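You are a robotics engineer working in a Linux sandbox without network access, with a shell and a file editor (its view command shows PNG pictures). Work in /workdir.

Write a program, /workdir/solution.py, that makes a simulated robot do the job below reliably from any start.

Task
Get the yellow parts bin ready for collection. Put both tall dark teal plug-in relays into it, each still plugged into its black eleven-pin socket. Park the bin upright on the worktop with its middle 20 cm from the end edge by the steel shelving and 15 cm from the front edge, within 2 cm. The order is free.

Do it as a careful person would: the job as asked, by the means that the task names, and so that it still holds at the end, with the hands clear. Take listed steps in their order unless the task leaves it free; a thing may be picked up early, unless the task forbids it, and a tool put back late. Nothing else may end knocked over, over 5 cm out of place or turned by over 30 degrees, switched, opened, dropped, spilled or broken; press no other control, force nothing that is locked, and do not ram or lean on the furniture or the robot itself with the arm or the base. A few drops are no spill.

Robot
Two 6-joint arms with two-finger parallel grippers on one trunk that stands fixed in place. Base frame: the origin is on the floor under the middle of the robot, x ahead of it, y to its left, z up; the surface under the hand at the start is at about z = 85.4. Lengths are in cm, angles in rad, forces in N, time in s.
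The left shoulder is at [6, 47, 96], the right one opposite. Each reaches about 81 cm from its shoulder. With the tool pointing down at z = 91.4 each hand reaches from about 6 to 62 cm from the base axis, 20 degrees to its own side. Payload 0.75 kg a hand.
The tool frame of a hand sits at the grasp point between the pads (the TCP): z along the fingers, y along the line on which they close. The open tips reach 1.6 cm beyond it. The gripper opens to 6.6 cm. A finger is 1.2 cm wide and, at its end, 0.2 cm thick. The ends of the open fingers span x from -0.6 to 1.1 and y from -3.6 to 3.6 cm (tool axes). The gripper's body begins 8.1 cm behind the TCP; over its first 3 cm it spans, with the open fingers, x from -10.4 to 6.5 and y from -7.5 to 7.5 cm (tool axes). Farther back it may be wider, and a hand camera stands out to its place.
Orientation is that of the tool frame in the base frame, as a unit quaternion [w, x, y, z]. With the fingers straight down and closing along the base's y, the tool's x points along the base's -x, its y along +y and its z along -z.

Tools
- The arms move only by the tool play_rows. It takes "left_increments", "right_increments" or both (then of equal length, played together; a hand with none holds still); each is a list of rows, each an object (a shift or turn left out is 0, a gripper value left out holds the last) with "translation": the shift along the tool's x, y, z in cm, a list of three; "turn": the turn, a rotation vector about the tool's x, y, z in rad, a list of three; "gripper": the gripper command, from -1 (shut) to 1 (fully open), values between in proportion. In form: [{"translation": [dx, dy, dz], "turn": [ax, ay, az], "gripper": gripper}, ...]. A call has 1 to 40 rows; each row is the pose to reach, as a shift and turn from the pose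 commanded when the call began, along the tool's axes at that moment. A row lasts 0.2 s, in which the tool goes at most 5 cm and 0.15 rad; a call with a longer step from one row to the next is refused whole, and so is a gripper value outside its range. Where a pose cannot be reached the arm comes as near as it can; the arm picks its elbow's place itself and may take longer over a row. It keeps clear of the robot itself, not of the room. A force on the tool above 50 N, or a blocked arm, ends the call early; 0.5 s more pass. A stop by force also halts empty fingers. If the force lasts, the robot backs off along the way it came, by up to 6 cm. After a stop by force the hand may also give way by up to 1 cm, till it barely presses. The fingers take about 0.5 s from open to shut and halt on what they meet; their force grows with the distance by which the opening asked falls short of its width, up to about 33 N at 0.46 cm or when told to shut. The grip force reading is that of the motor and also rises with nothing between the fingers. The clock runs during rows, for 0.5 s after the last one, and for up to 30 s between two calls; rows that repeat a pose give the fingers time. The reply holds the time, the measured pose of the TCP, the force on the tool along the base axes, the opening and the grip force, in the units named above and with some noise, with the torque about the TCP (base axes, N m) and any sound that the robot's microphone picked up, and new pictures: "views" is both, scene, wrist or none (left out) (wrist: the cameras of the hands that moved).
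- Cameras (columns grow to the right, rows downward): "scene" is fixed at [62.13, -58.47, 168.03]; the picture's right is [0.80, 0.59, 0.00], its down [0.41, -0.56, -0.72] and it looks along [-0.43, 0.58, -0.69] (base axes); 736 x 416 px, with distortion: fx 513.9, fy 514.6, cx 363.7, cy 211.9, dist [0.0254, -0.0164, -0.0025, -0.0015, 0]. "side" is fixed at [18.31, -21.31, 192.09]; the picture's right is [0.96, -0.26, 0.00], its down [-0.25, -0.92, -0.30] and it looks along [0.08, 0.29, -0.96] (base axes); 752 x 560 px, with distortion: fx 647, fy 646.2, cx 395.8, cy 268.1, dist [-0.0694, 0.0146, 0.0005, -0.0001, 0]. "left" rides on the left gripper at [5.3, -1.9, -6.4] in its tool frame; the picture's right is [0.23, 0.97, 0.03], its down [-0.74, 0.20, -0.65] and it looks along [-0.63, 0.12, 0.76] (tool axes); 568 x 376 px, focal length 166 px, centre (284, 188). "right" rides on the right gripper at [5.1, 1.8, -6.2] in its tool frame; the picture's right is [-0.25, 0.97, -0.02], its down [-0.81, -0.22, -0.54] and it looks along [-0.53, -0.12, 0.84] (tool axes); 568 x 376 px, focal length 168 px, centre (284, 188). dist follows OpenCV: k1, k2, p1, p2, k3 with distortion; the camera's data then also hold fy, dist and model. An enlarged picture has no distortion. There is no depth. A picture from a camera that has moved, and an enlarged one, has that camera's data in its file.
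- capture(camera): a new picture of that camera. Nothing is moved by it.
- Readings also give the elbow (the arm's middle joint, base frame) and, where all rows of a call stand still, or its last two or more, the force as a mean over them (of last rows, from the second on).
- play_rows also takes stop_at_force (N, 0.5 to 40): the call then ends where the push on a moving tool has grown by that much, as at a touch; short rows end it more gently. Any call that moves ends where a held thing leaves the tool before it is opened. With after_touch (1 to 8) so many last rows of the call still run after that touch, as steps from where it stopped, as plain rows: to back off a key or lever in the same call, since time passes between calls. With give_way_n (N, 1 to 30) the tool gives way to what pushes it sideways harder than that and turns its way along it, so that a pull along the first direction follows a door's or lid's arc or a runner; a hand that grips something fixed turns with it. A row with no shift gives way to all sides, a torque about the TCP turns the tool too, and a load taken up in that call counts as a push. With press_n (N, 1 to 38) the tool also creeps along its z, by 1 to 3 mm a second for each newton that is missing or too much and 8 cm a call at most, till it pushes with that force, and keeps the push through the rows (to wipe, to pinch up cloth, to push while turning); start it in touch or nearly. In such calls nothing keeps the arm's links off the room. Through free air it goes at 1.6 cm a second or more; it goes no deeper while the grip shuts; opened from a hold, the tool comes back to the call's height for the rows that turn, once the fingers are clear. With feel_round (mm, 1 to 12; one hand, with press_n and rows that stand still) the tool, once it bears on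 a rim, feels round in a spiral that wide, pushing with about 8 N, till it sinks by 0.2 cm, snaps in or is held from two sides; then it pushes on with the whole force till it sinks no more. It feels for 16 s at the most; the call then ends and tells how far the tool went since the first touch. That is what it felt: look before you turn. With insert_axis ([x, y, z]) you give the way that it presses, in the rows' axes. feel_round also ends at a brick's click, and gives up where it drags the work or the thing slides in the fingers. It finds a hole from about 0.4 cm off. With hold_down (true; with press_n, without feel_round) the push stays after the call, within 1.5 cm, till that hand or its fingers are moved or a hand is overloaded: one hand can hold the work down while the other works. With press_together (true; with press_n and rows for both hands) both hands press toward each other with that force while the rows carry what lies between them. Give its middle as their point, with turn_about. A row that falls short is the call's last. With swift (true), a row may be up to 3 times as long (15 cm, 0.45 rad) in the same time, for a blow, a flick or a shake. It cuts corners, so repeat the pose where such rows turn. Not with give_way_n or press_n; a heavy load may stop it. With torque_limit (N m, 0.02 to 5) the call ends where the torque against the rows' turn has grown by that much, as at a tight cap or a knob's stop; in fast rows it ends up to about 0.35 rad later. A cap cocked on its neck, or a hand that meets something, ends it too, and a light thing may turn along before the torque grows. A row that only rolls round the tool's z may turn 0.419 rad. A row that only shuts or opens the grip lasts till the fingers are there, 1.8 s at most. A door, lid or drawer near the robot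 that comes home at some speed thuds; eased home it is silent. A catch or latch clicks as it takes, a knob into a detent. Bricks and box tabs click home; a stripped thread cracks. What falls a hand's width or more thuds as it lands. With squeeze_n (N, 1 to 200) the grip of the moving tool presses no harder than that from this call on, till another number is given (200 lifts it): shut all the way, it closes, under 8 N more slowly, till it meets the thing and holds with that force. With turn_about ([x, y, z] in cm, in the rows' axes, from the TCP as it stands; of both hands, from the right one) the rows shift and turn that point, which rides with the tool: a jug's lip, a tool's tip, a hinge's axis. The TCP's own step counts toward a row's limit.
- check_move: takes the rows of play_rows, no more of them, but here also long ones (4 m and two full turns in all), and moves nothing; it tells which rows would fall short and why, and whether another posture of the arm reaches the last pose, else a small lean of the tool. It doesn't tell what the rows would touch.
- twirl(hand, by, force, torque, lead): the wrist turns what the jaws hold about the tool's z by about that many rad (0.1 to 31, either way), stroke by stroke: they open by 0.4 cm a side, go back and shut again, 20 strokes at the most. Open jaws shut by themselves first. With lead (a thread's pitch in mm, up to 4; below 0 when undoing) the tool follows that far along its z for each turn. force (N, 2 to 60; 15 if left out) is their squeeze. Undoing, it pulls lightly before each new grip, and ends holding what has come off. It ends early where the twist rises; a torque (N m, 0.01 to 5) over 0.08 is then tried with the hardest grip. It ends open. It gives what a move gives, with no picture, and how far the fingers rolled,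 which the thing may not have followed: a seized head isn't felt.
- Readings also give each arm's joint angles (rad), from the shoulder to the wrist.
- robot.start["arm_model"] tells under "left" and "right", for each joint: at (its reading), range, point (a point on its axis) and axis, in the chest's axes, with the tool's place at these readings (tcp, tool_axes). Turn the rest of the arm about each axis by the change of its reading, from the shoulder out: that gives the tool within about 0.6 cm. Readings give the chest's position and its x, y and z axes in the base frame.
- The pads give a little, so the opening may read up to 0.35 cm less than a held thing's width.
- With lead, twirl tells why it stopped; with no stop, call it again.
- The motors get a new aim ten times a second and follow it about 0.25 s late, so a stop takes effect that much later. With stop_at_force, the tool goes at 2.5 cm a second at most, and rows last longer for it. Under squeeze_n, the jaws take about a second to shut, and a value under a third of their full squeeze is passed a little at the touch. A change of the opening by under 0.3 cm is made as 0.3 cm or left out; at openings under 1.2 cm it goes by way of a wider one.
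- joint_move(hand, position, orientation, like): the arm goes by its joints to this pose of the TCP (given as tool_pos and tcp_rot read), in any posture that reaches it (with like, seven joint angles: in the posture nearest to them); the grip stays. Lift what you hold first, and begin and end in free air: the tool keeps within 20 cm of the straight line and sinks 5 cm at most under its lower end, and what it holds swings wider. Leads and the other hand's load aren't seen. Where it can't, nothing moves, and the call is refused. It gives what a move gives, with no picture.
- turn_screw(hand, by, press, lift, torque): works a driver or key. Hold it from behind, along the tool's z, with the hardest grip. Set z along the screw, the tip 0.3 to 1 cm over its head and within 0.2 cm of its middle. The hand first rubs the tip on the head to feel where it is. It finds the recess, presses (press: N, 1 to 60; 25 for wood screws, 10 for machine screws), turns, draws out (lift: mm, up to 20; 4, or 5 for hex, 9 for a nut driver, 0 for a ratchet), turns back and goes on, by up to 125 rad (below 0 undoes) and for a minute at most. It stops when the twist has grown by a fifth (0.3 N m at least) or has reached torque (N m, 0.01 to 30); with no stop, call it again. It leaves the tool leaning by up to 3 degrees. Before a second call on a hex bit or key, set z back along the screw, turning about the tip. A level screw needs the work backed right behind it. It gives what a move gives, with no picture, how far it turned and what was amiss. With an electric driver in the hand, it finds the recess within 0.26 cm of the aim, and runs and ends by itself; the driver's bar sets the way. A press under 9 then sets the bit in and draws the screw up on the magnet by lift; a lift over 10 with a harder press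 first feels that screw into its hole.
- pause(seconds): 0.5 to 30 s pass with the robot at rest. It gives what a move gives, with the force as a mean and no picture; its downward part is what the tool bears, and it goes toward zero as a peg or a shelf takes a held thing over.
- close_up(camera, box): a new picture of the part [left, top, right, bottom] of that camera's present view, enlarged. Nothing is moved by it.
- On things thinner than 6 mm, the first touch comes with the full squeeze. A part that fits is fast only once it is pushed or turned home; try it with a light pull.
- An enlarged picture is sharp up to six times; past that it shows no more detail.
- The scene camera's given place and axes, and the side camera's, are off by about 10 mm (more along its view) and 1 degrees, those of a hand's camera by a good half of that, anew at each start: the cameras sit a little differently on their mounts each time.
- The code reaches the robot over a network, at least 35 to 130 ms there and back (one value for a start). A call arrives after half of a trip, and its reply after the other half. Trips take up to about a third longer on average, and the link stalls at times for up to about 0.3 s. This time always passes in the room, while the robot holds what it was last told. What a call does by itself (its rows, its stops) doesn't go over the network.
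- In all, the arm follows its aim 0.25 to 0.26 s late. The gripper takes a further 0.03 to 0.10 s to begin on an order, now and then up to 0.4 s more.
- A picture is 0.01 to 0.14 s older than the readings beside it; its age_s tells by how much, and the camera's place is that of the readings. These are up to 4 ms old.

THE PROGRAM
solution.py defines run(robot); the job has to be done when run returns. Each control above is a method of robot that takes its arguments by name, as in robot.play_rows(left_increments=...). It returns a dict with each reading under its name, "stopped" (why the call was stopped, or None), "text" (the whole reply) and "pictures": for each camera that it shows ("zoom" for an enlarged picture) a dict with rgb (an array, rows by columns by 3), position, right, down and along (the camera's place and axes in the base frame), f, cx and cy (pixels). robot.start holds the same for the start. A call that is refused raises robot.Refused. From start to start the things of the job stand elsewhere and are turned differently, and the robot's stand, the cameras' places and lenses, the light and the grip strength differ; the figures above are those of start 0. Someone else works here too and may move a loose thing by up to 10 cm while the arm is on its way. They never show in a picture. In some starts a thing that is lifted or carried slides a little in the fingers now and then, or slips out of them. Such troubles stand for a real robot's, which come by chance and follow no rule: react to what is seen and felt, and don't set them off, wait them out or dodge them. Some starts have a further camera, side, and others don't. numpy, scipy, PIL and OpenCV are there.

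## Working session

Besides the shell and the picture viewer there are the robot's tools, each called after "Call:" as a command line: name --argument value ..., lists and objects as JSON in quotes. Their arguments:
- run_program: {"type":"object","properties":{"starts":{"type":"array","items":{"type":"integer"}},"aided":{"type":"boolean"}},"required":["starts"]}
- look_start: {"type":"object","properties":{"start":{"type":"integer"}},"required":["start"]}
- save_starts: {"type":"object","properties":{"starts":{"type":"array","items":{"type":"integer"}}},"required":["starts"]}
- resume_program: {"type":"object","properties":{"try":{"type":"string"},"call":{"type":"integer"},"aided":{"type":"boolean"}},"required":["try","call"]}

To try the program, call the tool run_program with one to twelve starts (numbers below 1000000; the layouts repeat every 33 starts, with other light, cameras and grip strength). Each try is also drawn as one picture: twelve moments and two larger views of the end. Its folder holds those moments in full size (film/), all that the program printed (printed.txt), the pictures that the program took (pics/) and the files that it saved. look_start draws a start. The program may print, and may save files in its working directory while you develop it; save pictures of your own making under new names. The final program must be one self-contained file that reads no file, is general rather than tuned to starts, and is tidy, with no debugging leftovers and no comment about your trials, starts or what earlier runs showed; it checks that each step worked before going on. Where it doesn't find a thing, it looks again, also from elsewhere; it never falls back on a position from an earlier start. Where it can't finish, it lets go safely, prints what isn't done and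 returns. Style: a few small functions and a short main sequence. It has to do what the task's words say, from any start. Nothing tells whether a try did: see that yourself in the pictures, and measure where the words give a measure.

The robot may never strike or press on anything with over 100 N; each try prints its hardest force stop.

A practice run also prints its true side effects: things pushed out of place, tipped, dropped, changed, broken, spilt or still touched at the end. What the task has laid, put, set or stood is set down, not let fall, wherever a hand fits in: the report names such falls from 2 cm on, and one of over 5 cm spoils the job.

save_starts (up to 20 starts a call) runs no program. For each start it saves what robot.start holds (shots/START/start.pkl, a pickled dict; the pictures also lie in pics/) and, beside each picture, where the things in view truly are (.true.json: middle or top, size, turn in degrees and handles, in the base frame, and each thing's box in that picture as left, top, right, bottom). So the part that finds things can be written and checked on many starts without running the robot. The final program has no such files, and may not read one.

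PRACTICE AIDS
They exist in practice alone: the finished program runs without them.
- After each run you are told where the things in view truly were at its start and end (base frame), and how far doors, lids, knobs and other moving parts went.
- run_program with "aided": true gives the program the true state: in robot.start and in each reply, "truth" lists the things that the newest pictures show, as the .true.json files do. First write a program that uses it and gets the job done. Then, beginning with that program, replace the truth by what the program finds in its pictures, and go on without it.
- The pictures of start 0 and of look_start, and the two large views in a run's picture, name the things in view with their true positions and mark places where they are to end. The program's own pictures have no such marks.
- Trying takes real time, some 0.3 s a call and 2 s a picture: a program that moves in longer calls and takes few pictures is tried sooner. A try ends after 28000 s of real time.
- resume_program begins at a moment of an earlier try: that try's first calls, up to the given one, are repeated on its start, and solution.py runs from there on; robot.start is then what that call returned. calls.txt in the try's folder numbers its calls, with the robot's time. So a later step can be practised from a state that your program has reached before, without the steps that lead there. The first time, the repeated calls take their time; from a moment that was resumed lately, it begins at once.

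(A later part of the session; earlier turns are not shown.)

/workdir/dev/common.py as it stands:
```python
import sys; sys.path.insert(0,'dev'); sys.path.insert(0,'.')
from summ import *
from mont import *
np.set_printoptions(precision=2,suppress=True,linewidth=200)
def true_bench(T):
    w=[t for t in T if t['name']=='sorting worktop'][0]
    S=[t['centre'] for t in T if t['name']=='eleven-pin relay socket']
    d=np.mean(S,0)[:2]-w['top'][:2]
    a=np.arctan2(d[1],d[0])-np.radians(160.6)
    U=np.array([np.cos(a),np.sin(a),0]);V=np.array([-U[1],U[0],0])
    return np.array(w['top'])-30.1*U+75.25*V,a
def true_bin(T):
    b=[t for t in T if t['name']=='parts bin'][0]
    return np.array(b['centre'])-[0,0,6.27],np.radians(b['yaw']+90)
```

```bash
cd /workdir && cat dev/main.py
```

```text
"""Park the yellow bin and put both teal relays, with their sockets, into it.

The left hand slides the bin to its place. No hand reaches both the relays and that place, so the
right hand stands each relay on the bare worktop between the arms and the left one takes it on.
Lengths are in cm, angles in rad.
"""
from itertools import product

import cv2
import numpy as np
from scipy import ndimage
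from scipy.optimize import least_squares, minimize
from scipy.spatial.transform import Rotation

UP = np.array([0.0, 0.0, 1.0])
TOOL_LENGTH, WRIST_REACH, OPEN, LEFT_LEAN = 20.0, 59.5, 6.6, 0.2
FINGERTIP = np.array([0.85, 3.35, 1.6])
FINGER_HULL = np.array([[x, y, z] for xs, ys, z in (((-0.9, 1.4), (3.1, 3.8), 1.8), ((-2.6, 2.4), (3.1, 6.2), -4.5),
                                                    ((-4, 0), (3.1, 7.5), -7)) for x in xs for y in ys])

# The worktop's frame is at its front corner by the shelving, with x to the back and y to the left.
ROUGH_TOP_Z, CLEAR_Z = 85.2, 105.0
WORKTOP = np.array([[0, -200, -3], [80, 0, 0]])
PARK, ASIDE = (15.0, -20.0, 0.0), (15.0, -12.0, 0.0)

# The bin's frame is under its middle, with x from its low front to its back.
BIN_WALL, BIN_RIM, WALL_WIDTHS = 7.25, 12.5, (0.1, 1.2)
BIN = np.array([[-11.6, -BIN_WALL, 0], [11.6, BIN_WALL, BIN_RIM]])

# The frame of a relay's top is at its middle, with x along the socket and y toward the label.
RELAY_HEIGHT, STANDING_GRIP, LYING_GRIP, RELAY_WIDTHS = 8.1, 6.4, 3.3, (2.9, 4.1)
RELAY_HULL = np.array([[x, y, z] for x in (-2.2, 2.2) for y in (-2.2, 2.2) for z in (0.3, -6)])
LOAD_HULL = np.array([[x, y, z] for x in (-3, 3) for y in (-3.8, 3.8) for z in (-2, 7)])
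BUTTON = np.array([0, -0.5, 0.4])


class NotDone(Exception):
    """A step that could not be finished."""


class Pose:
    """A place and a turn about the vertical."""

    def __init__(self, at, yaw):
        self.at, self.yaw = np.array(at, float), float(yaw)
        cos, sin = np.cos(yaw), np.sin(yaw)
        self.axes = np.array([[cos, sin, 0], [-sin, cos, 0], [0, 0, 1]])

    def point(self, *local):
        return self.at + np.array(local) @ self.axes

    def local(self, points):
        return (points - self.at) @ self.axes.T


class Relay(Pose):
    """Where to grip a relay and the heading across which the fingers close."""

    def __init__(self, at, yaw, lying):
        super().__init__(at, yaw)
        self.lying = lying


def grid(xs, ys, z):
    return np.stack(np.broadcast_arrays(xs[:, None], ys[None, :], float(z)), axis=-1)


def apart(a, b):
    """Level distance between two points."""
    return np.hypot(*(a - b)[:2])


def at_height(point, z):
    return np.array([point[0], point[1], z], float)


def nearest_angle(angle, near, period):
    return angle + period * round((near - angle) / period)


def downward(yaw, lean=0.0):
    """Fingers down and closing across the heading yaw, their tips leaning out along it."""
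    return Rotation.from_euler("ZY", [yaw, np.pi - lean])


def miss(eye, rays, corners):
    """How far each ray passes outside the box with these two corners; negative where it hits."""
    i, j = [1, 2, 0], [2, 0, 1]
    size, half = np.abs(rays) + 1e-9, (corners[1] - corners[0]) / 2
    gap = np.abs(np.cross(eye - corners.mean(0), rays)) - half[i] * size[:, j] - half[j] * size[:, i]
    return (gap / np.hypot(size[:, i], size[:, j])).max(-1)


class View:
    """A picture from a hand's camera; clear marks what the fingers and their load do not hide."""

    def __init__(self, picture, arm):
        self.rgb = cv2.GaussianBlur(np.asarray(picture["rgb"], np.float32), (0, 0), 0.7)
        self.hand = arm.at
        self.at = np.array(picture["position"]) + arm.turn.apply(arm.camera_shift)
        self.axes = np.array([picture[name] for name in ("right", "down", "along")], float)
        self.f, self.centre = picture["f"], np.array([picture["cx"], picture["cy"]]) - 0.5
        self.clear = np.ones(self.rgb.shape[:2], np.uint8)
        for side in (-1, 1):
            self.hide(arm.at + arm.turn.apply((FINGER_HULL - [0, (OPEN - arm.gap) / 2, 0]) * [1, side, 1]))
        if arm.opening == 0:
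            self.hide(arm.at + arm.turn.apply(LOAD_HULL))

    def hide(self, hull):
        cv2.fillConvexPoly(self.clear, cv2.convexHull(self.pixels(hull).astype(np.int32)), 0)

    def rays(self, pixels):
        rays = np.c_[(pixels - self.centre) / self.f, np.ones(len(pixels))] @ self.axes
        return rays / np.linalg.norm(rays, axis=1, keepdims=True)

    def pixels(self, points):
        seen = (points - self.at) @ self.axes.T
        return seen[..., :2] / np.maximum(seen[..., 2:], 0.1) * self.f + self.centre

    def sample(self, image, points, outside=0.0):
        where = np.clip(self.pixels(points), -9, 9999).astype(np.float32)
        return cv2.remap(image, where, None, cv2.INTER_LINEAR, borderValue=(outside,) * 4)


class Arm:
    """One arm. Its joints are soft, so the hand (at, turn) rests a little off its command (aim, aim_turn)."""

    def __init__(self, robot, side):
        self.robot, self.side = robot, side
        self.shoulder = np.add(robot.start["chest position"], robot.start["arm_model"][side]["point"][1])
        self.opening, self.camera_shift = OPEN, np.zeros(3)
        self.read(robot.start)
        self.aim, self.aim_turn = self.at, self.turn
        self.first_view, self.first_turn = View(robot.start["pictures"][side], self), self.turn

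    def read(self, reply):
        self.at = np.array(reply[f"{self.side}_tool_pos"])
        self.turn = Rotation.from_quat(np.roll(reply[f"{self.side}_tcp_rot"], -1))
        self.gap, self.squeeze = reply[f"{self.side}_finger_gap"], reply[f"{self.side}_grip_force"]

    def play(self, rows, **options):
        rows = [dict(row, gripper=2 * self.opening / OPEN - 1) for row in rows]
        reply = self.robot.play_rows(**{f"{self.side}_increments": rows}, **options)
        self.read(reply)
        if reply["stopped"] or "press_n" in options or np.linalg.norm(self.aim - self.at) > 3:
            self.aim, self.aim_turn = self.at, self.turn
        return not reply["stopped"]

    def holds(self, widths=(0.1, OPEN)):
        return self.opening == 0 and widths[0] < self.gap < widths[1] and self.squeeze > 3

    def open(self, opening):
        self.opening = opening
        self.play([{}] * 2)

    def go(self, to, turn=None, step=3.5, **options):
        """One smooth straight move of at most step a row. False if it was stopped."""
        turn = self.aim_turn if turn is None else turn
        way, twist = self.aim_turn.inv().apply(to - self.aim), (self.aim_turn.inv() * turn).as_rotvec()
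        steps = max(np.linalg.norm(way) / step, np.linalg.norm(twist) / 0.14)
        if steps < 0.01:
            return True
        count = min(40, 2 + int(np.pi / 2 * steps))
        parts = (1 - np.cos(np.arange(1, count + 1) * np.pi / count)) / 2
        self.aim, self.aim_turn = np.array(to, float), turn
        return self.play([{"translation": (way * t).tolist(), "turn": (twist * t).tolist()} for t in parts], **options)

    def lower(self, to, turn=None):
        """Go down in short steps till the readings are at a place. False if something is in the way.

        The joints' friction hides a light touch in the force, so it is told by the hand staying behind.
        """
        for _ in range(20):
            before, rest_of_way = self.at, np.linalg.norm(to - self.at)
            free = rest_of_way > 0.3 and self.go(self.aim + (to - self.at) * min(1, 1.5 / rest_of_way), turn, step=1.5)
            if not free or np.linalg.norm(self.at - before) < 0.6:
                break
        return np.linalg.norm(to - self.at) < 1

    def heading(self, point):
        return np.arctan2(*(point - self.shoulder)[1::-1])

    def reaches(self, point, turn):
        return np.linalg.norm(point - turn.apply(TOOL_LENGTH * UP) - self.shoulder) < WRIST_REACH

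    def drawn_in(self, point, turn):
        """The point, or the next one toward the shoulder at its height that the hand reaches."""
        way = np.linspace(point, at_height(self.shoulder, point[2]), 200)
        return next((p for p in way if self.reaches(p, turn)), point)

    def rise(self, z):
        return self.aim[2] > z - 0.5 or self.go(self.drawn_in(at_height(self.aim, z), self.aim_turn))

    def carry(self, to, turn):
        """Go all the way up to a place's height, then across to it, or as near as the arm reaches."""
        return self.rise(to[2]) and self.go(self.drawn_in(to, turn), turn)

    def travel(self, to, turn):
        """Go to a place, or as near as the arm reaches: up first, then across, then down."""
        if not self.rise(min(to[2], CLEAR_Z)):
            return False
        over = self.drawn_in(at_height(to, min(self.aim[2], CLEAR_Z)), turn)
        if over[2] > to[2] + 2 and apart(over, self.at) > 3 and not self.go(over, turn):
            return False
        return self.go(self.drawn_in(to, turn), turn)

    def look(self, point=None, zoom=2.0):
        """A new picture; given a point, the part round it, enlarged."""
        if point is None:
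            return View(self.robot.capture(camera=self.side)["pictures"][self.side], self)
        first = self.first_view
        middle = first.pixels(first.hand + (self.first_turn * self.turn.inv()).apply(point - self.at))
        size = np.array(first.rgb.shape[1::-1])
        corner = np.clip(middle - size / zoom / 2, 0, size - size / zoom)
        box = [int(edge) for edge in (*corner, *(corner + size / zoom))]
        return View(self.robot.close_up(camera=self.side, box=box)["pictures"]["zoom"], self)

    def look_from(self, place, turn):
        self.travel(np.array(place, float), turn)
        return self.look()


class Cell:
    """The arms, and what is known of the work: the poses of the worktop and the bin, and where relays were let go."""

    def __init__(self, robot):
        self.left, self.right = Arm(robot, "left"), Arm(robot, "right")
        self.worktop, self.bin, self.let_go_at = None, None, []


# ---------------------------------------------------------------- seeing

def camera_shift(arm, views):
    """Where the camera truly sits on the hand, from the open fingertips: they are dark in every view."""
    plane = grid(np.arange(-4, 4, 0.04), np.arange(-8, 8, 0.04), FINGERTIP[2])
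    brightest = np.max([view.rgb.max(-1) for view in views], axis=0)
    dark = views[-1].sample(brightest, arm.at + plane @ arm.turn.as_matrix().T, 255) < 75
    patches, _ = ndimage.label(ndimage.binary_opening(dark, iterations=2))
    tips = []
    for side in (-1, 1):
        half = side * plane[..., 1] > 0
        finger = plane[half & (patches == np.bincount(patches[half], minlength=2)[1:].argmax() + 1)]
        if not len(finger):
            return None
        tips.append(finger[np.argmax(finger[:, 0] - 0.7 * side * finger[:, 1])])
    span = tips[1] - tips[0]
    eye = arm.turn.inv().apply(views[-1].at - arm.at)
    shift = FINGERTIP * [1, 0, 1] + (eye - np.mean(tips, axis=0)) * 2 * FINGERTIP[1] / span[1] - eye
    return shift if abs(span[0]) < 0.4 and np.linalg.norm(shift) < 3 else None


def bin_masks(view):
    """The large, strongly yellow patches of a picture, and their convex hulls."""
    yellow = view.rgb[..., :2].min(-1) - view.rgb[..., 2]
    strong = max(90, np.percentile(yellow, 99.5))
    patches, _ = ndimage.label(ndimage.binary_opening(yellow > 0.42 * strong))
    large = np.flatnonzero(np.bincount(patches[(yellow > 0.7 * strong) & (patches > 0)]) > 100)
    hulls = np.zeros(patches.shape, np.uint8)
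    for patch in large:
        cv2.fillConvexPoly(hulls, cv2.convexHull(np.argwhere(patches == patch)[:, ::-1].astype(np.int32)), 1)
    return np.isin(patches, large), hulls > 0


def bin_outline(view, box):
    """Rays along the bin's upper outline. Its outer walls mirror the worktop, so its foot is left out."""
    patches, hulls = bin_masks(view)
    edge = patches & ~ndimage.binary_erosion(patches) & ~ndimage.binary_erosion(hulls, iterations=3)
    rays = view.rays(np.argwhere(edge & ndimage.binary_erosion(view.clear, iterations=3))[:, ::-1])
    return rays[miss(box.local(view.at), rays @ box.axes.T, BIN * [1, 1, 0]) > 0.5]


def rough_bin(views, near, spread):
    """The pose within spread of a guess at which the bin covers the yellow of the views best, or None."""
    samples = [(view.at, view.rays(14 * np.argwhere(view.clear[::14, ::14])[:, ::-1]),
                bin_masks(view)[1][::14, ::14][view.clear[::14, ::14] > 0]) for view in views]
    steps, best = np.arange(-4, 5), near
    for stride, twist in ((spread / 4, 0.2), (1.5, 0.1), (0.5, 0.03)):
        places, tried = best.at + grid(steps * stride, steps * stride, 0).reshape(-1, 3), []
        for yaw in best.yaw + twist * steps:
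            axes = Pose(UP, yaw).axes
            wrong = 0.1 * np.linalg.norm(places - near.at, axis=1) + 3 * abs(yaw - near.yaw)
            for eye, rays, yellow in samples:
                gap = miss(((eye - places) @ axes.T)[:, None], rays @ axes.T, BIN)
                wrong += np.clip(np.where(yellow, gap, -0.5 * gap), 0, 2).sum(1)
            tried.append((wrong.min(), Pose(places[wrong.argmin()], yaw)))
        wrong, best = min(tried, key=lambda t: t[0])
    return best if wrong < 0.5 * (sum(yellow.sum() for *_, yellow in samples) - 15) else None


def edge_points(view, frame, across, along):
    """Points on the straight edge, roughly along a frame's y, at which the pale worktop begins."""
    across, along = np.arange(*across, 0.2), np.arange(*along, 0.4)
    points = frame.at + grid(across, along, 0) @ frame.axes
    grey = np.log(view.sample(view.rgb.min(-1), points, np.nan) + 20)
    rise = np.nan_to_num(ndimage.gaussian_filter(grey, (1.5, 1), order=(1, 0), truncate=2.5))
    columns = np.arange(len(along))
    slants = np.round(np.outer(np.arange(-0.5, 0.5, 0.01), columns - columns.mean())).astype(int)
    lines = np.clip(np.arange(len(across))[:, None, None] + slants, 3, len(across) - 4).reshape(-1, len(along))
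    line = lines[np.clip(rise[lines, columns], 0, 0.15).sum(1).argmax()]
    rows = line + rise[line + np.arange(-3, 4)[:, None], columns].argmax(0) - 3
    return points[rows, columns][(rise[rows, columns] > 0.06) & (np.abs(rows - line) < 3)]


def worktop_edges(view):
    """A rough pose of the worktop and rays along its front and end edges, or None."""
    front = edge_points(view, Pose(ROUGH_TOP_Z * UP, 0), (8, 46), (-5, 38))
    if len(front) < 30:
        return None
    slope, offset = np.polyfit(front[:, 1], front[:, 0], 1)
    frame = Pose([offset, 0, ROUGH_TOP_Z], -np.arctan(slope) - np.pi / 2)
    end = edge_points(view, frame, (-64, -28), (0.5, 24))
    if len(end) < 20:
        return None
    corner = frame.point(np.median(frame.local(end)[:, 0]), 0, 0)
    return Pose(corner, frame.yaw + np.pi / 2), view.rays(view.pixels(np.vstack([front, end])))


def fit_boxes(views, sizes, poses, outlines, z_weight):
    """Fit boxes that share a level to their outlines in each view, along with each view's own error.
< truncated lines 321-426 >
... []
    for yaw in np.arange(-np.pi, np.pi, np.pi / 36):
        x, y, _ = np.moveaxis(Pose(0 * UP, yaw).local(offsets), -1, 0)
        long, wide = np.abs(x - 1) < 2.8, np.abs(y) < 1.75
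        body, socket, sides, flanks = (part / part.sum() for part in (
            long & wide, (np.abs(x + 3) < 1.2) & wide, long & wide & (np.abs(y) > 1.1), long & ~wide & (np.abs(y) < 2.8)))
        colour = cv2.filter2D(teal, -1, body - socket)
        match = (0.4 * colour + 0.2 * cv2.filter2D(dark, -1, socket + sides - flanks)) * (colour > 0.1)
        tried.append((match.max(), Relay(points.reshape(-1, 3)[match.argmax()], yaw, True)))
    return max(tried, key=lambda t: t[0])


def see_relays(view, worktop, near, radius, may_lie):
    """The relays that show round a point.

    A standing one is to be gripped along its socket, whose ends keep other things away from the fingers.
    """
    top_z = max(near[2] - STANDING_GRIP, worktop.at[2]) + RELAY_HEIGHT
    relays = []
    for match, top in top_candidates(view, at_height(near, top_z), radius):
        is_new = all(apart(top.at, relay.at) > 2.5 for relay in relays)
        if is_new and match > (0.62 if apart(top.at, near) < 2 else 0.76) and abs(top.at[2] - top_z) < 3.5:
            relays.append(Relay(top.point(0, 0, STANDING_GRIP - RELAY_HEIGHT), top.yaw + np.pi / 2, False))
            view.hide(top.at + RELAY_HULL @ top.axes)
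    if may_lie:
        match, relay = lying_candidate(view, worktop, near, radius)
        relays += [relay] if match > 0.35 else []
    return relays


# ---------------------------------------------------------------- moves for all steps

def rest(arm):
    side = np.sign(arm.shoulder[1])
    place = np.array([24, side * 31, ROUGH_TOP_Z + 27])
    if np.linalg.norm(place - arm.aim) > 1:
        arm.travel(place, downward(-side * 0.5))


def close_in(arm, thing, grip, see, heights, steady):
    """Come down over a thing and, once two looks in a row agree, grip it. Gives its pose, or None."""
    height = heights[0]
    for _ in range(7):
        place, turn = grip(thing)
        last, thing = thing, arm.travel(place + height * UP, turn) and see(thing)
        if not thing or not arm.reaches(*grip(thing)):
            return None
        if height == heights[1] and np.all(np.abs(thing.local(last.at)[:2]) < steady):
            if not arm.lower(*grip(thing)):
                return None
            arm.open(0)
            return thing
        height = heights[1] if apart(last.at, thing.at) < 3 else heights[0]


def set_down(arm):
    """Press what the hand holds down lightly till it rests."""
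    before = np.inf
    while arm.holds() and before - arm.at[2] > 0.5:
        before = arm.at[2]
        arm.play([{}] * 10, press_n=5, insert_axis=arm.aim_turn.inv().apply(-UP).tolist())


def let_go(arm):
    """Open the fingers no wider than needed and draw them out upward."""
    arm.open(min(OPEN, max(5, arm.gap + 1)))
    arm.rise(min(arm.at[2] + 6, CLEAR_Z))
    arm.opening = OPEN
    arm.rise(CLEAR_Z)


# ---------------------------------------------------------------- getting ready

def calibrate(arm, outlooks):
    views = [arm.first_view]
    for place, yaw in outlooks:
        views.append(arm.look_from(place, downward(yaw, 0.1)))
        shift = camera_shift(arm, views) if len(views) > 2 else None
        if shift is not None:
            arm.camera_shift = shift
            return


def get_ready(cell):
    """Draw the left hand back from the shelving; find where the cameras sit, and the worktop's corner."""
    left, right = cell.left, cell.right
    if left.at[1] > 30:
        left.go(np.array([20, *left.at[1:]]))
        left.go(np.array([20, 26, left.at[2]]))
    rest(right)
    calibrate(left, [((27, 14, 115), 0), ((27, 26, 117), -0.4), ((32, 22, 114), 0.2)])
    calibrate(right, [((36, -14, 110), 0.7), ((30, -12, 111), 0.3), ((38, -20, 112), 0.9)])
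    for place in ((24, 26, 116), (18, 32, 115), (32, 18, 114)):
        edges = worktop_edges(left.look_from(place, downward(0)))
        if edges:
            cell.worktop = edges[0]
            return
    raise NotDone("the worktop's corner was not found")


# ---------------------------------------------------------------- the bin

def survey(cell):
    """Measure the worktop and the bin together, in views over the corner and along the front edge."""
    rest(cell.right)
    worktop = cell.worktop
    for back, height in ((4, 27), (-1, 30), (8, 25)):
        views = [cell.left.look_from(worktop.point(back, y, height), downward(worktop.yaw + yaw))
                 for y, yaw in ((-9, -0.2), (-22, -0.15), (-39, 0))]
        edges = [worktop_edges(view) for view in views]
        box = rough_bin(views, Pose(worktop.point(20, -30, 0), worktop.yaw), 22)
        if box and sum(map(bool, edges)) >= 2:
            outlines = [[e[1] if e else np.empty((0, 3)) for e in edges], [bin_outline(view, box) for view in views]]
            poses = fit_boxes(views, (WORKTOP, BIN), (worktop, box), outlines, 1.2)
            if poses:
                cell.worktop, cell.bin = poses
                return
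    raise NotDone("the bin or the worktop's edges could not be measured")


def wall_grip(arm, box):
    """Place and turn for pinching the near side wall, as close to its middle as the arm reaches."""
    side = np.sign(box.local(arm.shoulder)[1])
    grips = [(box.point(along, side * BIN_WALL, BIN_RIM - 1.3), downward(box.yaw, lean))
             for along, lean in ((0, 0), (0, 0.25), (-4, 0.25), (-8, 0.25), (-8, 0.5), (-8, 0.7))]
    return next(((place, turn) for place, turn in grips if arm.reaches(place + 6 * UP, turn)), grips[-1])


def slide_bin(arm, box, goal):
    """Slide the pinched bin toward the front till it is level with the goal, then along to it."""
    held, turn, z = box.local(arm.at), arm.aim_turn, arm.aim[2]
    offset = goal.local(box.at)
    stops = [Pose(goal.point(0, offset[1], 0), goal.yaw)] if offset[0] > 1.5 and abs(offset[1]) > 3 else []
    for stop in [box, *stops, goal]:
        place, new_turn = at_height(stop.point(*held), z + 1.2), Rotation.from_euler("z", stop.yaw - box.yaw) * turn
        if not arm.holds(WALL_WIDTHS) or not arm.go(place, new_turn, step=1.5):
            return
    arm.go(at_height(arm.aim + place - arm.at, z), step=1)


def move_bin(arm, box, goal):
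    seen = close_in(arm, box, lambda box: wall_grip(arm, box), lambda box: see_bin(arm.look(), box),
                    heights=(14, 6), steady=(2.5, 0.8))
    if seen:
        # The survey shares its errors with the goal, so it counts unless the bin has moved since.
        slide_bin(arm, box if apart(seen.at, box.at) < 2.5 else seen, goal)
    arm.open(OPEN)
    arm.rise(CLEAR_Z)


def park_bin(cell, place, within):
    """Move the bin till a survey finds it at a place on the worktop."""
    for tries_left in range(6, -1, -1):
        survey(cell)
        goal = Pose(cell.worktop.point(*place), cell.worktop.yaw)
        if apart(cell.bin.at, goal.at) < (within if tries_left > 2 else 1.6):
            return
        if tries_left and cell.left.reaches(*wall_grip(cell.left, cell.bin)):
            move_bin(cell.left, cell.bin, goal)
        elif tries_left:
            rest(cell.left)
            move_bin(cell.right, cell.bin, Pose(goal.point(0, goal.local(cell.bin.at)[1], 0), goal.yaw))
    raise NotDone("the bin is not at its place")


def view_into_bin(cell):
    """A view down into the bin, wherever it stands by now."""
    for _ in range(4):
        last = cell.bin
        view = cell.left.look_from(last.point(1, 0, BIN_RIM + 15), downward(last.yaw, -0.1))
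        cell.bin = see_bin(view, last)
        if not cell.bin:
            survey(cell)
        elif apart(cell.bin.at, last.at) < 3:
            return view
    raise NotDone("the bin was lost from sight")


def look_into_bin(cell):
    """The area in the bin that is not yellow, and a free place on its floor."""
    view = view_into_bin(cell)
    floor = grid(np.linspace(-10, 10, 101), np.linspace(-6, 6, 61), RELAY_HEIGHT / 2)
    points = cell.bin.at + floor @ cell.bin.axes
    red, green, blue = np.moveaxis(view.sample(view.rgb, points), -1, 0)
    yellow = (np.minimum(red, green) - blue) / (red + 20)
    taken = (yellow < 0.5 * np.median(yellow)) | (red < 0.3 * np.median(red))
    taken = ndimage.binary_opening(taken & (view.sample(view.clear, points) > 0))
    room = 0.2 * ndimage.distance_transform_edt(~taken) if taken.any() else np.full(taken.shape, 9.0)
    merit = np.minimum(room, 5) - 0.3 * np.abs(np.abs(floor[..., 0]) - 4.5) + 0.02 * floor[..., 0]
    merit[(np.abs(floor[..., 0]) > 6.5) | (np.abs(floor[..., 1]) > 0.1)] = -9
    return taken.sum() * 0.2 ** 2, Pose(points.reshape(-1, 3)[merit.argmax()], cell.bin.yaw)


# ---------------------------------------------------------------- the relays

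def relays_round(cell, place, may_lie):
    """Look down at a place with the nearer hand. Gives the relays there that are outside the bin."""
    arm, other = sorted((cell.left, cell.right), key=lambda arm: apart(arm.shoulder, place))
    place = at_height(place, cell.worktop.at[2] + STANDING_GRIP)
    rest(other)
    arm.travel(place + 19 * UP, downward(0))
    return outside_bin(cell, see_relays(arm.look(place), cell.worktop, place, 20, may_lie))


def outside_bin(cell, relays):
    return [relay for relay in relays if np.any(np.abs(cell.bin.local(relay.at))[:2] > BIN[1, :2])]


def find_relay(cell):
    """The relay nearest to the bin's end of the worktop, round where one was let go or else along the front."""
    searches = [([place + [5, -4, 0], place + [0, 4, 0]], True) for place in cell.let_go_at[:-3:-1]]
    searches += [([cell.worktop.point(back, y - cell.worktop.at[1], 0)], may_lie)
                 for may_lie, back, y in product((bool(searches), True), (10, 16), (-22, -4, 10, -42))]
    for places, may_lie in searches:
        relays = [relay for place in places for relay in relays_round(cell, place, may_lie)]
        if relays:
            return max(relays, key=lambda relay: relay.at[1])
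    raise NotDone("a relay was not found")


def relay_grip(arm, relay, lean):
    """Place and turn for gripping a relay; a standing one by its other faces if the arm reaches only those."""
    for period in (np.pi, np.pi if relay.lying else np.pi / 2):
        turn = downward(nearest_angle(relay.yaw, arm.heading(relay.at), period), lean)
        if arm.reaches(relay.at + 5.5 * UP, turn):
            break
    return relay.at, turn


def reaches_relay(arm, relay, lean, above=5.5):
    place, turn = relay_grip(arm, relay, lean)
    return arm.reaches(place + above * UP, turn)


def follow_relay(cell, arm, last):
    """The relay under the hand or one that stands in its way, else any in view, else None.

    Lamps glare on a relay's top, so the hand also looks from aside.
    """
    def merit(relay):
        return relay.at[1] - last.at[1] - 0.3 * apart(relay.at, last.at)

    over, relays = arm.aim, []
    for shift, point in product(((0, 0, 0), (3, 1, 2), (-5, 0, 2), (0, -2, 3)), (last.at, None)):
        arm.travel(over + shift, arm.aim_turn)
        relays += outside_bin(cell, see_relays(arm.look(point), cell.worktop, last.at, 15, last.lying))
        if any(merit(relay) > -3 for relay in relays):
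            break
    arm.travel(over, arm.aim_turn)
    return max(relays, key=merit, default=None)


def relay_has_slid(arm):
    """Whether the held relay's top shows down at the fingertips."""
    match, top = top_candidates(arm.look(), arm.at - 0.8 * UP, 3)[0]
    return match > 0.7 and top.at[2] < arm.at[2] + 0.3


def bin_has_moved(cell):
    """Whether the bin has left its place under the loaded left hand, which hides its back."""
    seen = see_bin(cell.left.look(), cell.bin)
    return not seen or np.any(np.abs(cell.bin.local(seen.at)[:2]) > (4.5, 2)) or abs(seen.yaw - cell.bin.yaw) > 0.25


def move_relay(cell, arm, relay, target, lean, lift):
    """Set a relay down at a target, or back where it was if anything is amiss. False if it did not get there."""
    done = close_in(arm, relay, lambda relay: relay_grip(arm, relay, lean), lambda relay: follow_relay(cell, arm, relay),
                    heights=(13, 5.8), steady=(0.6, 0.6)) and arm.holds(RELAY_WIDTHS)
    if done:
        start, turn, end = arm.at, arm.aim_turn, at_height(target.at, arm.at[2])
        done = (arm.rise(start[2] + lift) and arm.holds(RELAY_WIDTHS) and not relay_has_slid(arm)
                and arm.carry(end + lift * UP, downward(target.yaw, lean))
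                and not (arm is cell.left and bin_has_moved(cell))
                and arm.lower(end + 4 * UP) and arm.holds(RELAY_WIDTHS))
        if not done and arm.holds(RELAY_WIDTHS) and arm.carry(start + lift * UP, turn):
            arm.lower(start + 4 * UP)
        set_down(arm)
        done = done and arm.holds(RELAY_WIDTHS)
    cell.let_go_at.append(arm.at)
    let_go(arm)
    return done


def hand_over(cell, relay):
    """Set a relay down on the bare worktop where the left hand reaches it. Gives it there, or None."""
    rest(cell.left)
    for back, lean, y in product(range(11, 5, -1), (0, 0.2, 0.35), (-42, -44, -40, -46, -48, -39)):
        spot = Relay(at_height(cell.worktop.point(back, y, 0), relay.at[2]), cell.worktop.yaw + np.pi / 2, relay.lying)
        if reaches_relay(cell.left, spot, LEFT_LEAN, 9) and all(reaches_relay(cell.right, r, lean) for r in (relay, spot)):
            return spot if move_relay(cell, cell.right, relay, spot, lean, 6.2) else None
    raise NotDone("a relay is out of reach")


def put_in_bin(cell, relay):
    """Lift a relay into the bin, which first makes room if it is too near. Whether the relay then shows in it."""
    rest(cell.right)
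    covered, place = look_into_bin(cell)
    stand = ASIDE if cell.worktop.local(relay.at)[1] > PARK[1] - BIN_WALL - 9.5 else PARK
    if apart(cell.bin.at, cell.worktop.point(*stand)) > 3:
        park_bin(cell, stand, 1.2)
        covered, place = look_into_bin(cell)
    move_relay(cell, cell.left, relay, place, LEFT_LEAN, BIN_RIM + 5.5)
    return look_into_bin(cell)[0] > covered + 8


def load_relay(cell):
    """Get one more relay into the bin."""
    relay, cell.let_go_at = None, []
    for _ in range(12):
        relay = relay or find_relay(cell)
        if not reaches_relay(cell.left, relay, LEFT_LEAN):
            relay = hand_over(cell, relay)
        elif put_in_bin(cell, relay):
            return
        else:
            relay = None
    raise NotDone("a relay is not in the bin")


def run(robot):
    cell = Cell(robot)
    try:
        get_ready(cell)
        park_bin(cell, PARK, 0.9)
        load_relay(cell)
        load_relay(cell)
        park_bin(cell, PARK, 1.2)
    except (NotDone, robot.Refused) as problem:
        print(f"Not done: {problem}.")
        for arm in (cell.left, cell.right):
            set_down(arm)
            let_go(arm)
```

```bash
cd /workdir && ls && cat dev/build.sh dev/wrap.py dev/rep.py && ls tries runs 2>/dev/null | tail -30
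```

```text
dev
m.png
m1.png
pics
runs
shots
solution.py
start0
#!/bin/bash
cd /workdir; cat dev/main.py dev/wrap.py $1 > solution.py; python3 -c "import solution"


# ======== development logging
import pickle as _pk, time as _tm, traceback as _tb
np.set_printoptions(precision=2, suppress=True, linewidth=250)
_LOG, _OUT, _LAST = [], [], [None]
def _say(*a): _OUT.append(' '.join(map(str, a)))
def _fmt(x):
    if isinstance(x, Pose): return '<%.1f %.1f %.1f %.0fd%s>' % (*x.at, np.degrees(x.yaw), ' L' * getattr(x, 'lying', 0))
    if isinstance(x, Cell): return ''
    if isinstance(x, Arm): return x.side
    if isinstance(x, View): return 'V%s' % getattr(x, 'n', '?')
    if isinstance(x, (float, np.floating)): return '%.2f' % x
    if isinstance(x, np.ndarray): return str(x) if x.size < 7 else 'a%d' % len(x)
    if isinstance(x, Rotation): return 'R'
    if isinstance(x, (list, tuple)):
        s = '(' + ', '.join(map(_fmt, x)) + ')'
        return s if len(s) < 200 and '-200' not in s and '11.40' not in s else '..'
    return str(x)
def _trace(name):
    f = globals().get(name)
    if f is None: return
    def g(*a, **k):
        t = _tm.process_time(); r = f(*a, **k)
        _say('*', name, _fmt(a[:1]), '->', _fmt((a[0].worktop, a[0].bin) if name == 'survey' else r)); return r
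    globals()[name] = g
for _n in 'camera_shift survey see_bin find_relay lying_candidate see_relays close_in move_relay hand_over look_into_bin relay_has_slid bin_has_moved'.split(): _trace(_n)
_vi = View.__init__
def _vinit(self, *a): _vi(self, *a); self.n = len(_LOG) - 1
View.__init__ = _vinit
class _Robot:
    def __init__(s, r): s._r, s.start, s.Refused = r, r.start, r.Refused; _LOG.append(('start', {}, r.start))
    def __getattr__(s, name):
        def call(**k):
            r = getattr(s._r, name)(**k); _LOG.append((name, k, r))
            if name == 'play_rows':
                h = 'left' if 'left_increments' in k else 'right'
                extra = [l for l in r['text'].split('\n') if not l.startswith(('left_', 'right_', 'time', 'chest', 'stops so')) and 'joints allow' not in l]
                _say('  ', len(_LOG) - 1, r['time_s'], h[0], r[h + '_tool_pos'], 'gap', r[h + '_finger_gap'], r[h + '_grip_force'], 'Fz', r[h + '_contact_force'][2], *[o for o in k if 'incr' not in o], *[e[:75] for e in extra])
            cur = [(t['name'][:4], t['centre'], t['yaw'], t.get('tilt')) for t in r.get('truth', []) if t['name'] in ('parts bin', 'eleven-pin relay socket')]
            new = [c for c in cur if c not in (_LAST[0] or [])]
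            if new: _say('      T', *new)
            if cur: _LAST[0] = cur
            return r
        return call
_run = run
def run(robot):
    try: _run(_Robot(robot))
    except Exception: _say(_tb.format_exc()); raise
    finally:
        open('out.txt', 'w').write('\n'.join(_OUT) + '\n'); _pk.dump(_LOG, open('log.pkl', 'wb'))
import sys,re,pickle,glob
sys.path.insert(0,'dev')
from common import *
full='-v' in sys.argv
for run in [a for a in sys.argv[1:] if a[0]!='-']:
  for d in sorted(glob.glob(f'runs/{run}'),key=lambda x:int(x.split('start')[1])):
    out=open(d+'/out.txt').read().split('\n'); print('==',d)
    for i,l in enumerate(out):
        if re.search('stopped|out of reach|Error|heard|blocked|itself',l) or (re.search(r'-> (None|False|\(\))$',l) and '_has_' not in l) or re.search('_has_.*True',l) or re.search(r'lying_c.*\(0.[3-9]',l) or (full and (l.startswith('*') or l.startswith('      T'))):
            print(re.sub(r' +',' ',l).replace("'",'')[:150])
            if 'left the tool' in l and not full and out[i+1].startswith('      T'): print(out[i+1][4:120])
    try:
        L=pickle.load(open(d+'/log.pkl','rb')); c,a=true_bench(L[0][2]['truth']); U=np.array([np.cos(a),np.sin(a),0]);V=np.array([-U[1],U[0],0])
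        T=[r['truth'] for *_,r in L if any(t['name']=='parts bin' for t in r.get('truth',[]))][-1]; b=true_bin(T)[0]
        print('   bin off %.1f %.1f'%((b-c)@U-15,(b-c)@V+20),'relays',[((np.array(t['centre'])-b).round(1).tolist(),t.get('tilt')) for t in T if t['name']=='eleven-pin relay socket'])
    except Exception as e: print(e)
009_start0
009_start11
009_start2
009_start4
009_start9
010_start20
011_start13
011_start18
011_start2
011_start21
011_start22
011_start27
011_start28
011_start31
012_start18
012_start21
012_start27
012_start28
012_start41
012_start47
013_start43
013_start45
013_start48
013_start50
013_start52
013_start53
013_start56
013_start57
013_start58
013_start59
```

```bash
cd /workdir && sed -n 318,430p dev/main.py
```

```text
def fit_boxes(views, sizes, poses, outlines, z_weight):
    """Fit boxes that share a level to their outlines in each view, along with each view's own error.

    Gives their poses, or None if the outlines do not bear them out.
    """
    def unpack(x):
        places = x[1:1 + 3 * len(poses)].reshape(-1, 3)
        return [Pose([*p[:2], x[0]], p[2]) for p in places], x[1 + places.size:].reshape(-1, 6)

    def misses(x):
        fitted, errors = unpack(x)
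        turns = Rotation.from_rotvec(errors[:, :3]).as_matrix()
        eyes = [view.hand + error[3:] + turn @ (view.at - view.hand) for view, error, turn in zip(views, errors, turns)]
        return [np.concatenate([miss(pose.local(eye), rays @ turn.T @ pose.axes.T, size)
                                for eye, turn, rays in zip(eyes, turns, outline)])
                for size, pose, outline in zip(sizes, fitted, outlines)]

    def cost(x, scale):
        errors = unpack(x)[1]
        shared = errors.mean(0) * [1, 1, 1, 0, 0, 0]
        doubts = np.r_[np.ravel((errors - shared) * [50, 50, 50, 3, 3, 3]), shared[:3] * [20, 20, 12]]
        return np.r_[scale * np.arctan(np.concatenate(misses(x)) / scale), doubts, (x - guess) * weights]

    x = guess = np.r_[poses[0].at[2], np.ravel([[*p.at[:2], p.yaw] for p in poses]), np.zeros(6 * len(views))]
    weights = np.r_[z_weight, np.full(len(x) - 1, 0.1)]
    for scale in (2, 0.7, 0.3):
        x = least_squares(cost, x, args=(scale,), x_scale="jac", ftol=1e-4, max_nfev=40).x
    if abs(x[0] - guess[0]) < 3 and all(np.sum(np.abs(m) < 0.4) > max(40, 0.6 * len(m)) for m in misses(x)):
        return unpack(x)[0]


def see_bin(view, near):
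    """The bin's pose from one close view, or None."""
    box = rough_bin([view], near, 12)
    poses = box and fit_boxes([view], [BIN], [box], [[bin_outline(view, box)]], 6)
    return poses and poses[0]


def top_pattern():
    """Points round the white button and label of a relay's top, from the button, and steps outward from them."""
    angles = np.arange(16) * np.pi / 8
    ring = np.c_[np.cos(angles), np.sin(angles), 0 * angles]
    points, outward = [BUTTON + 0.5 * ring], [0.22 * ring]
    for side in (-1, 1):
        points += [np.linspace([-1.3, 1.06 + side * 0.48, 0], [1.3, 1.06 + side * 0.48, 0], 8),
                   np.linspace([side * 1.5, 0.76, 0], [side * 1.5, 1.36, 0], 8)]
        outward += [np.tile([0, 0.12 * side, 0], (8, 1)), np.tile([0.12 * side, 0, 0], (8, 1))]
    return np.vstack(points) - BUTTON, np.vstack(outward)


def top_match(view, grey, buttons, axes, width=1.0, strict=1.0):
    """How well a relay's top shows for each place of its button and each set of axes; 1 at best."""
    points, outward = top_pattern()
    probes = buttons[..., None, :] + np.vstack([points - width * outward, points + width * outward]) @ axes
    values = view.sample(grey, probes.reshape(len(buttons), -1, 3), 4)
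    inner, outer = np.moveaxis(values.reshape(len(buttons), -1, 2, 6, 8), 2, 0)
    contrast = np.tanh(3 * (inner - outer))
    contrast = np.maximum(contrast, -0.7 * contrast).mean(-1)  # A lamp's glare may outshine the white.
    return contrast.mean(-1) - strict * (0.3 * (contrast.mean(-1) - contrast.min(-1)) + inner.std((-1, -2)))


def refine_tops(view, grey, buttons, yaws):
    """The best matches near rough ones, and their poses. The pattern's size tells the height.

    The pattern may tilt, as the hand does against its readings.
    """
    random, rows = np.random.default_rng(0), np.arange(len(buttons))
    rays = (buttons - view.at) / np.linalg.norm(buttons - view.at, axis=1, keepdims=True)
    best = np.c_[buttons, yaws, 0 * yaws, 0 * yaws]
    for size in np.geomspace(1, 0.1, 20):
        steps = size * random.normal(size=(50, 7)) * [0.08, 0.08, 0, 0.07, 0.1, 0.1, 1]
        steps[0] = 0
        tried = best[:, None] + steps[:, :6]
        tried[..., :3] += steps[:, 6:] * rays[:, None]
        axes = Rotation.from_euler("zxy", tried[..., 3:].reshape(-1, 3)).inv().as_matrix().reshape(len(rows), -1, 3, 3)
        match, sharp = (top_match(view, grey, tried[..., :3], axes, width) for width in (1, 0.4))
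        choice = (match + sharp - 2 * np.sum(tried[..., 4:] ** 2, axis=-1)).argmax(1)
        best, matches = tried[rows, choice], match[rows, choice]
    return [(match, Pose(Pose(x[:3], x[3]).point(*-BUTTON), x[3])) for match, x in zip(matches, best)]


def top_candidates(view, near, radius):
    """Matches and poses of the likeliest relay tops round a point at about their height, the best first."""
    grey = np.log(view.rgb.min(-1) + 25)
    span = np.arange(-radius, radius, 0.1)
    points = near + grid(span, span, BUTTON[2])
    spots = -ndimage.gaussian_laplace(view.sample(grey, points, 4), 3.2)
    spots[spots < ndimage.maximum_filter(spots, 7)] = 0
    rays = points.reshape(-1, 3)[np.argsort(-spots, axis=None)[:120]] - view.at
    buttons = view.at + (rays[:, None] * np.geomspace(0.82, 1.18, 7)[:, None]).reshape(-1, 3)
    yaws = np.arange(-np.pi, np.pi, np.pi / 24)
    match = top_match(view, grey, buttons[:, None], np.array([Pose(UP, yaw).axes for yaw in yaws]), 1.5, 0)
    likely = np.argsort(-match.max(1))[:30]
    tops = refine_tops(view, grey, buttons[likely], yaws[match[likely].argmax(1)])
    return sorted(tops, key=lambda top: 0.02 * (top[1].at[2] - near[2]) ** 2 - top[0])


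def lying_candidate(view, worktop, near, radius):
    """Match and pose of the likeliest relay on its side: a teal body with free flanks on a black socket."""
    span = np.arange(-radius - 5, radius + 5, 0.2)
    points = at_height(near, worktop.at[2]) + grid(span, span, LYING_GRIP)
    back, along, _ = np.moveaxis(worktop.local(points), -1, 0)
    seen = view.sample(view.clear, points) * (back > 0.5) * (along < -8)
    pale = np.percentile(view.rgb[view.clear > 0], 75, axis=0)
    red, green, blue = np.moveaxis(view.sample(view.rgb, points) / pale, -1, 0)
    dark = np.clip(2 - 5 * np.maximum(red, green), -1, 1) * seen
    teal = np.clip(3 * (np.minimum(green, blue) - red) / (green + 0.03), 0, 1) * seen * (blue < 1.6 * green)
    offsets, tried = grid(*[np.linspace(-5, 5, 51)] * 2, 0), []
    for yaw in np.arange(-np.pi, np.pi, np.pi / 36):
        x, y, _ = np.moveaxis(Pose(0 * UP, yaw).local(offsets), -1, 0)
        long, wide = np.abs(x - 1) < 2.8, np.abs(y) < 1.75
        body, socket, sides, flanks = (part / part.sum() for part in (
            long & wide, (np.abs(x + 3) < 1.2) & wide, long & wide & (np.abs(y) > 1.1), long & ~wide & (np.abs(y) < 2.8)))
```

```bash
cd /workdir && for s in 45 57; do echo == $s; grep -n -B12 -A6 'bin_has_moved.*True' runs/013_start$s/out.txt | cut -c1-200; done
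```

```text
== 45
125-   107 152.3 l [34.58, 0.16, 94.04] gap 6.58 0.0 Fz 3.5
126-   108 153.4 l [34.67, 0.12, 93.19] gap 6.58 0.2 Fz 2.7
127-   109 154.6 l [34.67, 0.07, 92.22] gap 6.58 0.0 Fz 3.1
128-   110 155.8 l [34.49, -0.14, 91.82] gap 6.58 0.0 Fz 3.9
129-   111 157.4 l [34.48, -0.16, 91.82] gap 3.38 33.1 Fz 3.8
130-* close_in (left) -> <34.5 -0.1 91.3 89d>
131-   112 160.0 l [32.87, 1.96, 109.36] gap 3.38 32.8 Fz -15.6
132-      T ('elev', [32.6, 2.0, 104.3], -89.0, 0)
133-* relay_has_slid (left) -> False
134-   114 164.8 l [42.44, 22.81, 108.61] gap 3.38 33.1 Fz 4.0
135-      T ('elev', [42.0, 22.6, 103.3], 3.0, 2)
136-* see_bin (V115) -> <43.0 23.6 85.3 1d>
137:* bin_has_moved () -> True
138-   116 169.3 l [33.13, 2.27, 109.48] gap 3.38 32.6 Fz -16.5
139-      T ('elev', [32.9, 2.3, 104.4], -88.0, 0)
140-   117 170.4 l [33.35, 1.87, 107.5] gap 3.38 32.4 Fz 9.3
141-      T ('elev', [33.1, 1.9, 102.4], -88.0, 1)
142-   118 171.6 l [33.55, 1.56, 105.49] gap 3.38 32.8 Fz 9.6
143-      T ('elev', [33.2, 1.6, 100.4], -88.0, 1)
== 57
125-   104 140.4 l [34.7, -1.08, 92.21] gap 6.59 0.0 Fz 6.6
126-   105 141.5 l [34.65, -0.96, 90.67] gap 6.59 0.0 Fz 6.7
127-   106 142.5 l [34.44, -1.08, 89.96] gap 6.59 0.1 Fz 6.2
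128-   107 144.1 l [34.37, -1.09, 89.85] gap 3.42 24.0 Fz 2.0
129-      T ('elev', [34.4, -0.4, 85.6], -93.0, 0)
130-* close_in (left) -> <34.5 -1.0 89.9 81d>
131-   108 146.7 l [33.0, 0.99, 107.89] gap 3.42 24.2 Fz -17.6
132-      T ('elev', [33.0, 2.0, 103.6], -95.0, 1)
133-* relay_has_slid (left) -> False
134-   110 152.1 l [44.14, 23.82, 106.67] gap 3.42 23.9 Fz 0.8
135-      T ('elev', [43.4, 24.2, 101.9], 3.0, 7)
136-* see_bin (V111) -> <45.8 24.6 83.9 -3d>
137:* bin_has_moved () -> True
138-   112 157.1 l [33.19, 1.24, 107.78] gap 3.42 23.8 Fz -18.0
139-      T ('elev', [33.1, 2.3, 103.5], -94.0, 1)
140-   113 158.2 l [33.44, 0.83, 105.7] gap 3.42 24.4 Fz 9.5
141-      T ('elev', [33.3, 1.9, 101.5], -94.0, 2)
142-   114 159.3 l [33.57, 0.5, 104.14] gap 3.42 23.3 Fz 10.1
143-      T ('elev', [33.4, 1.5, 99.9], -94.0, 2)
```

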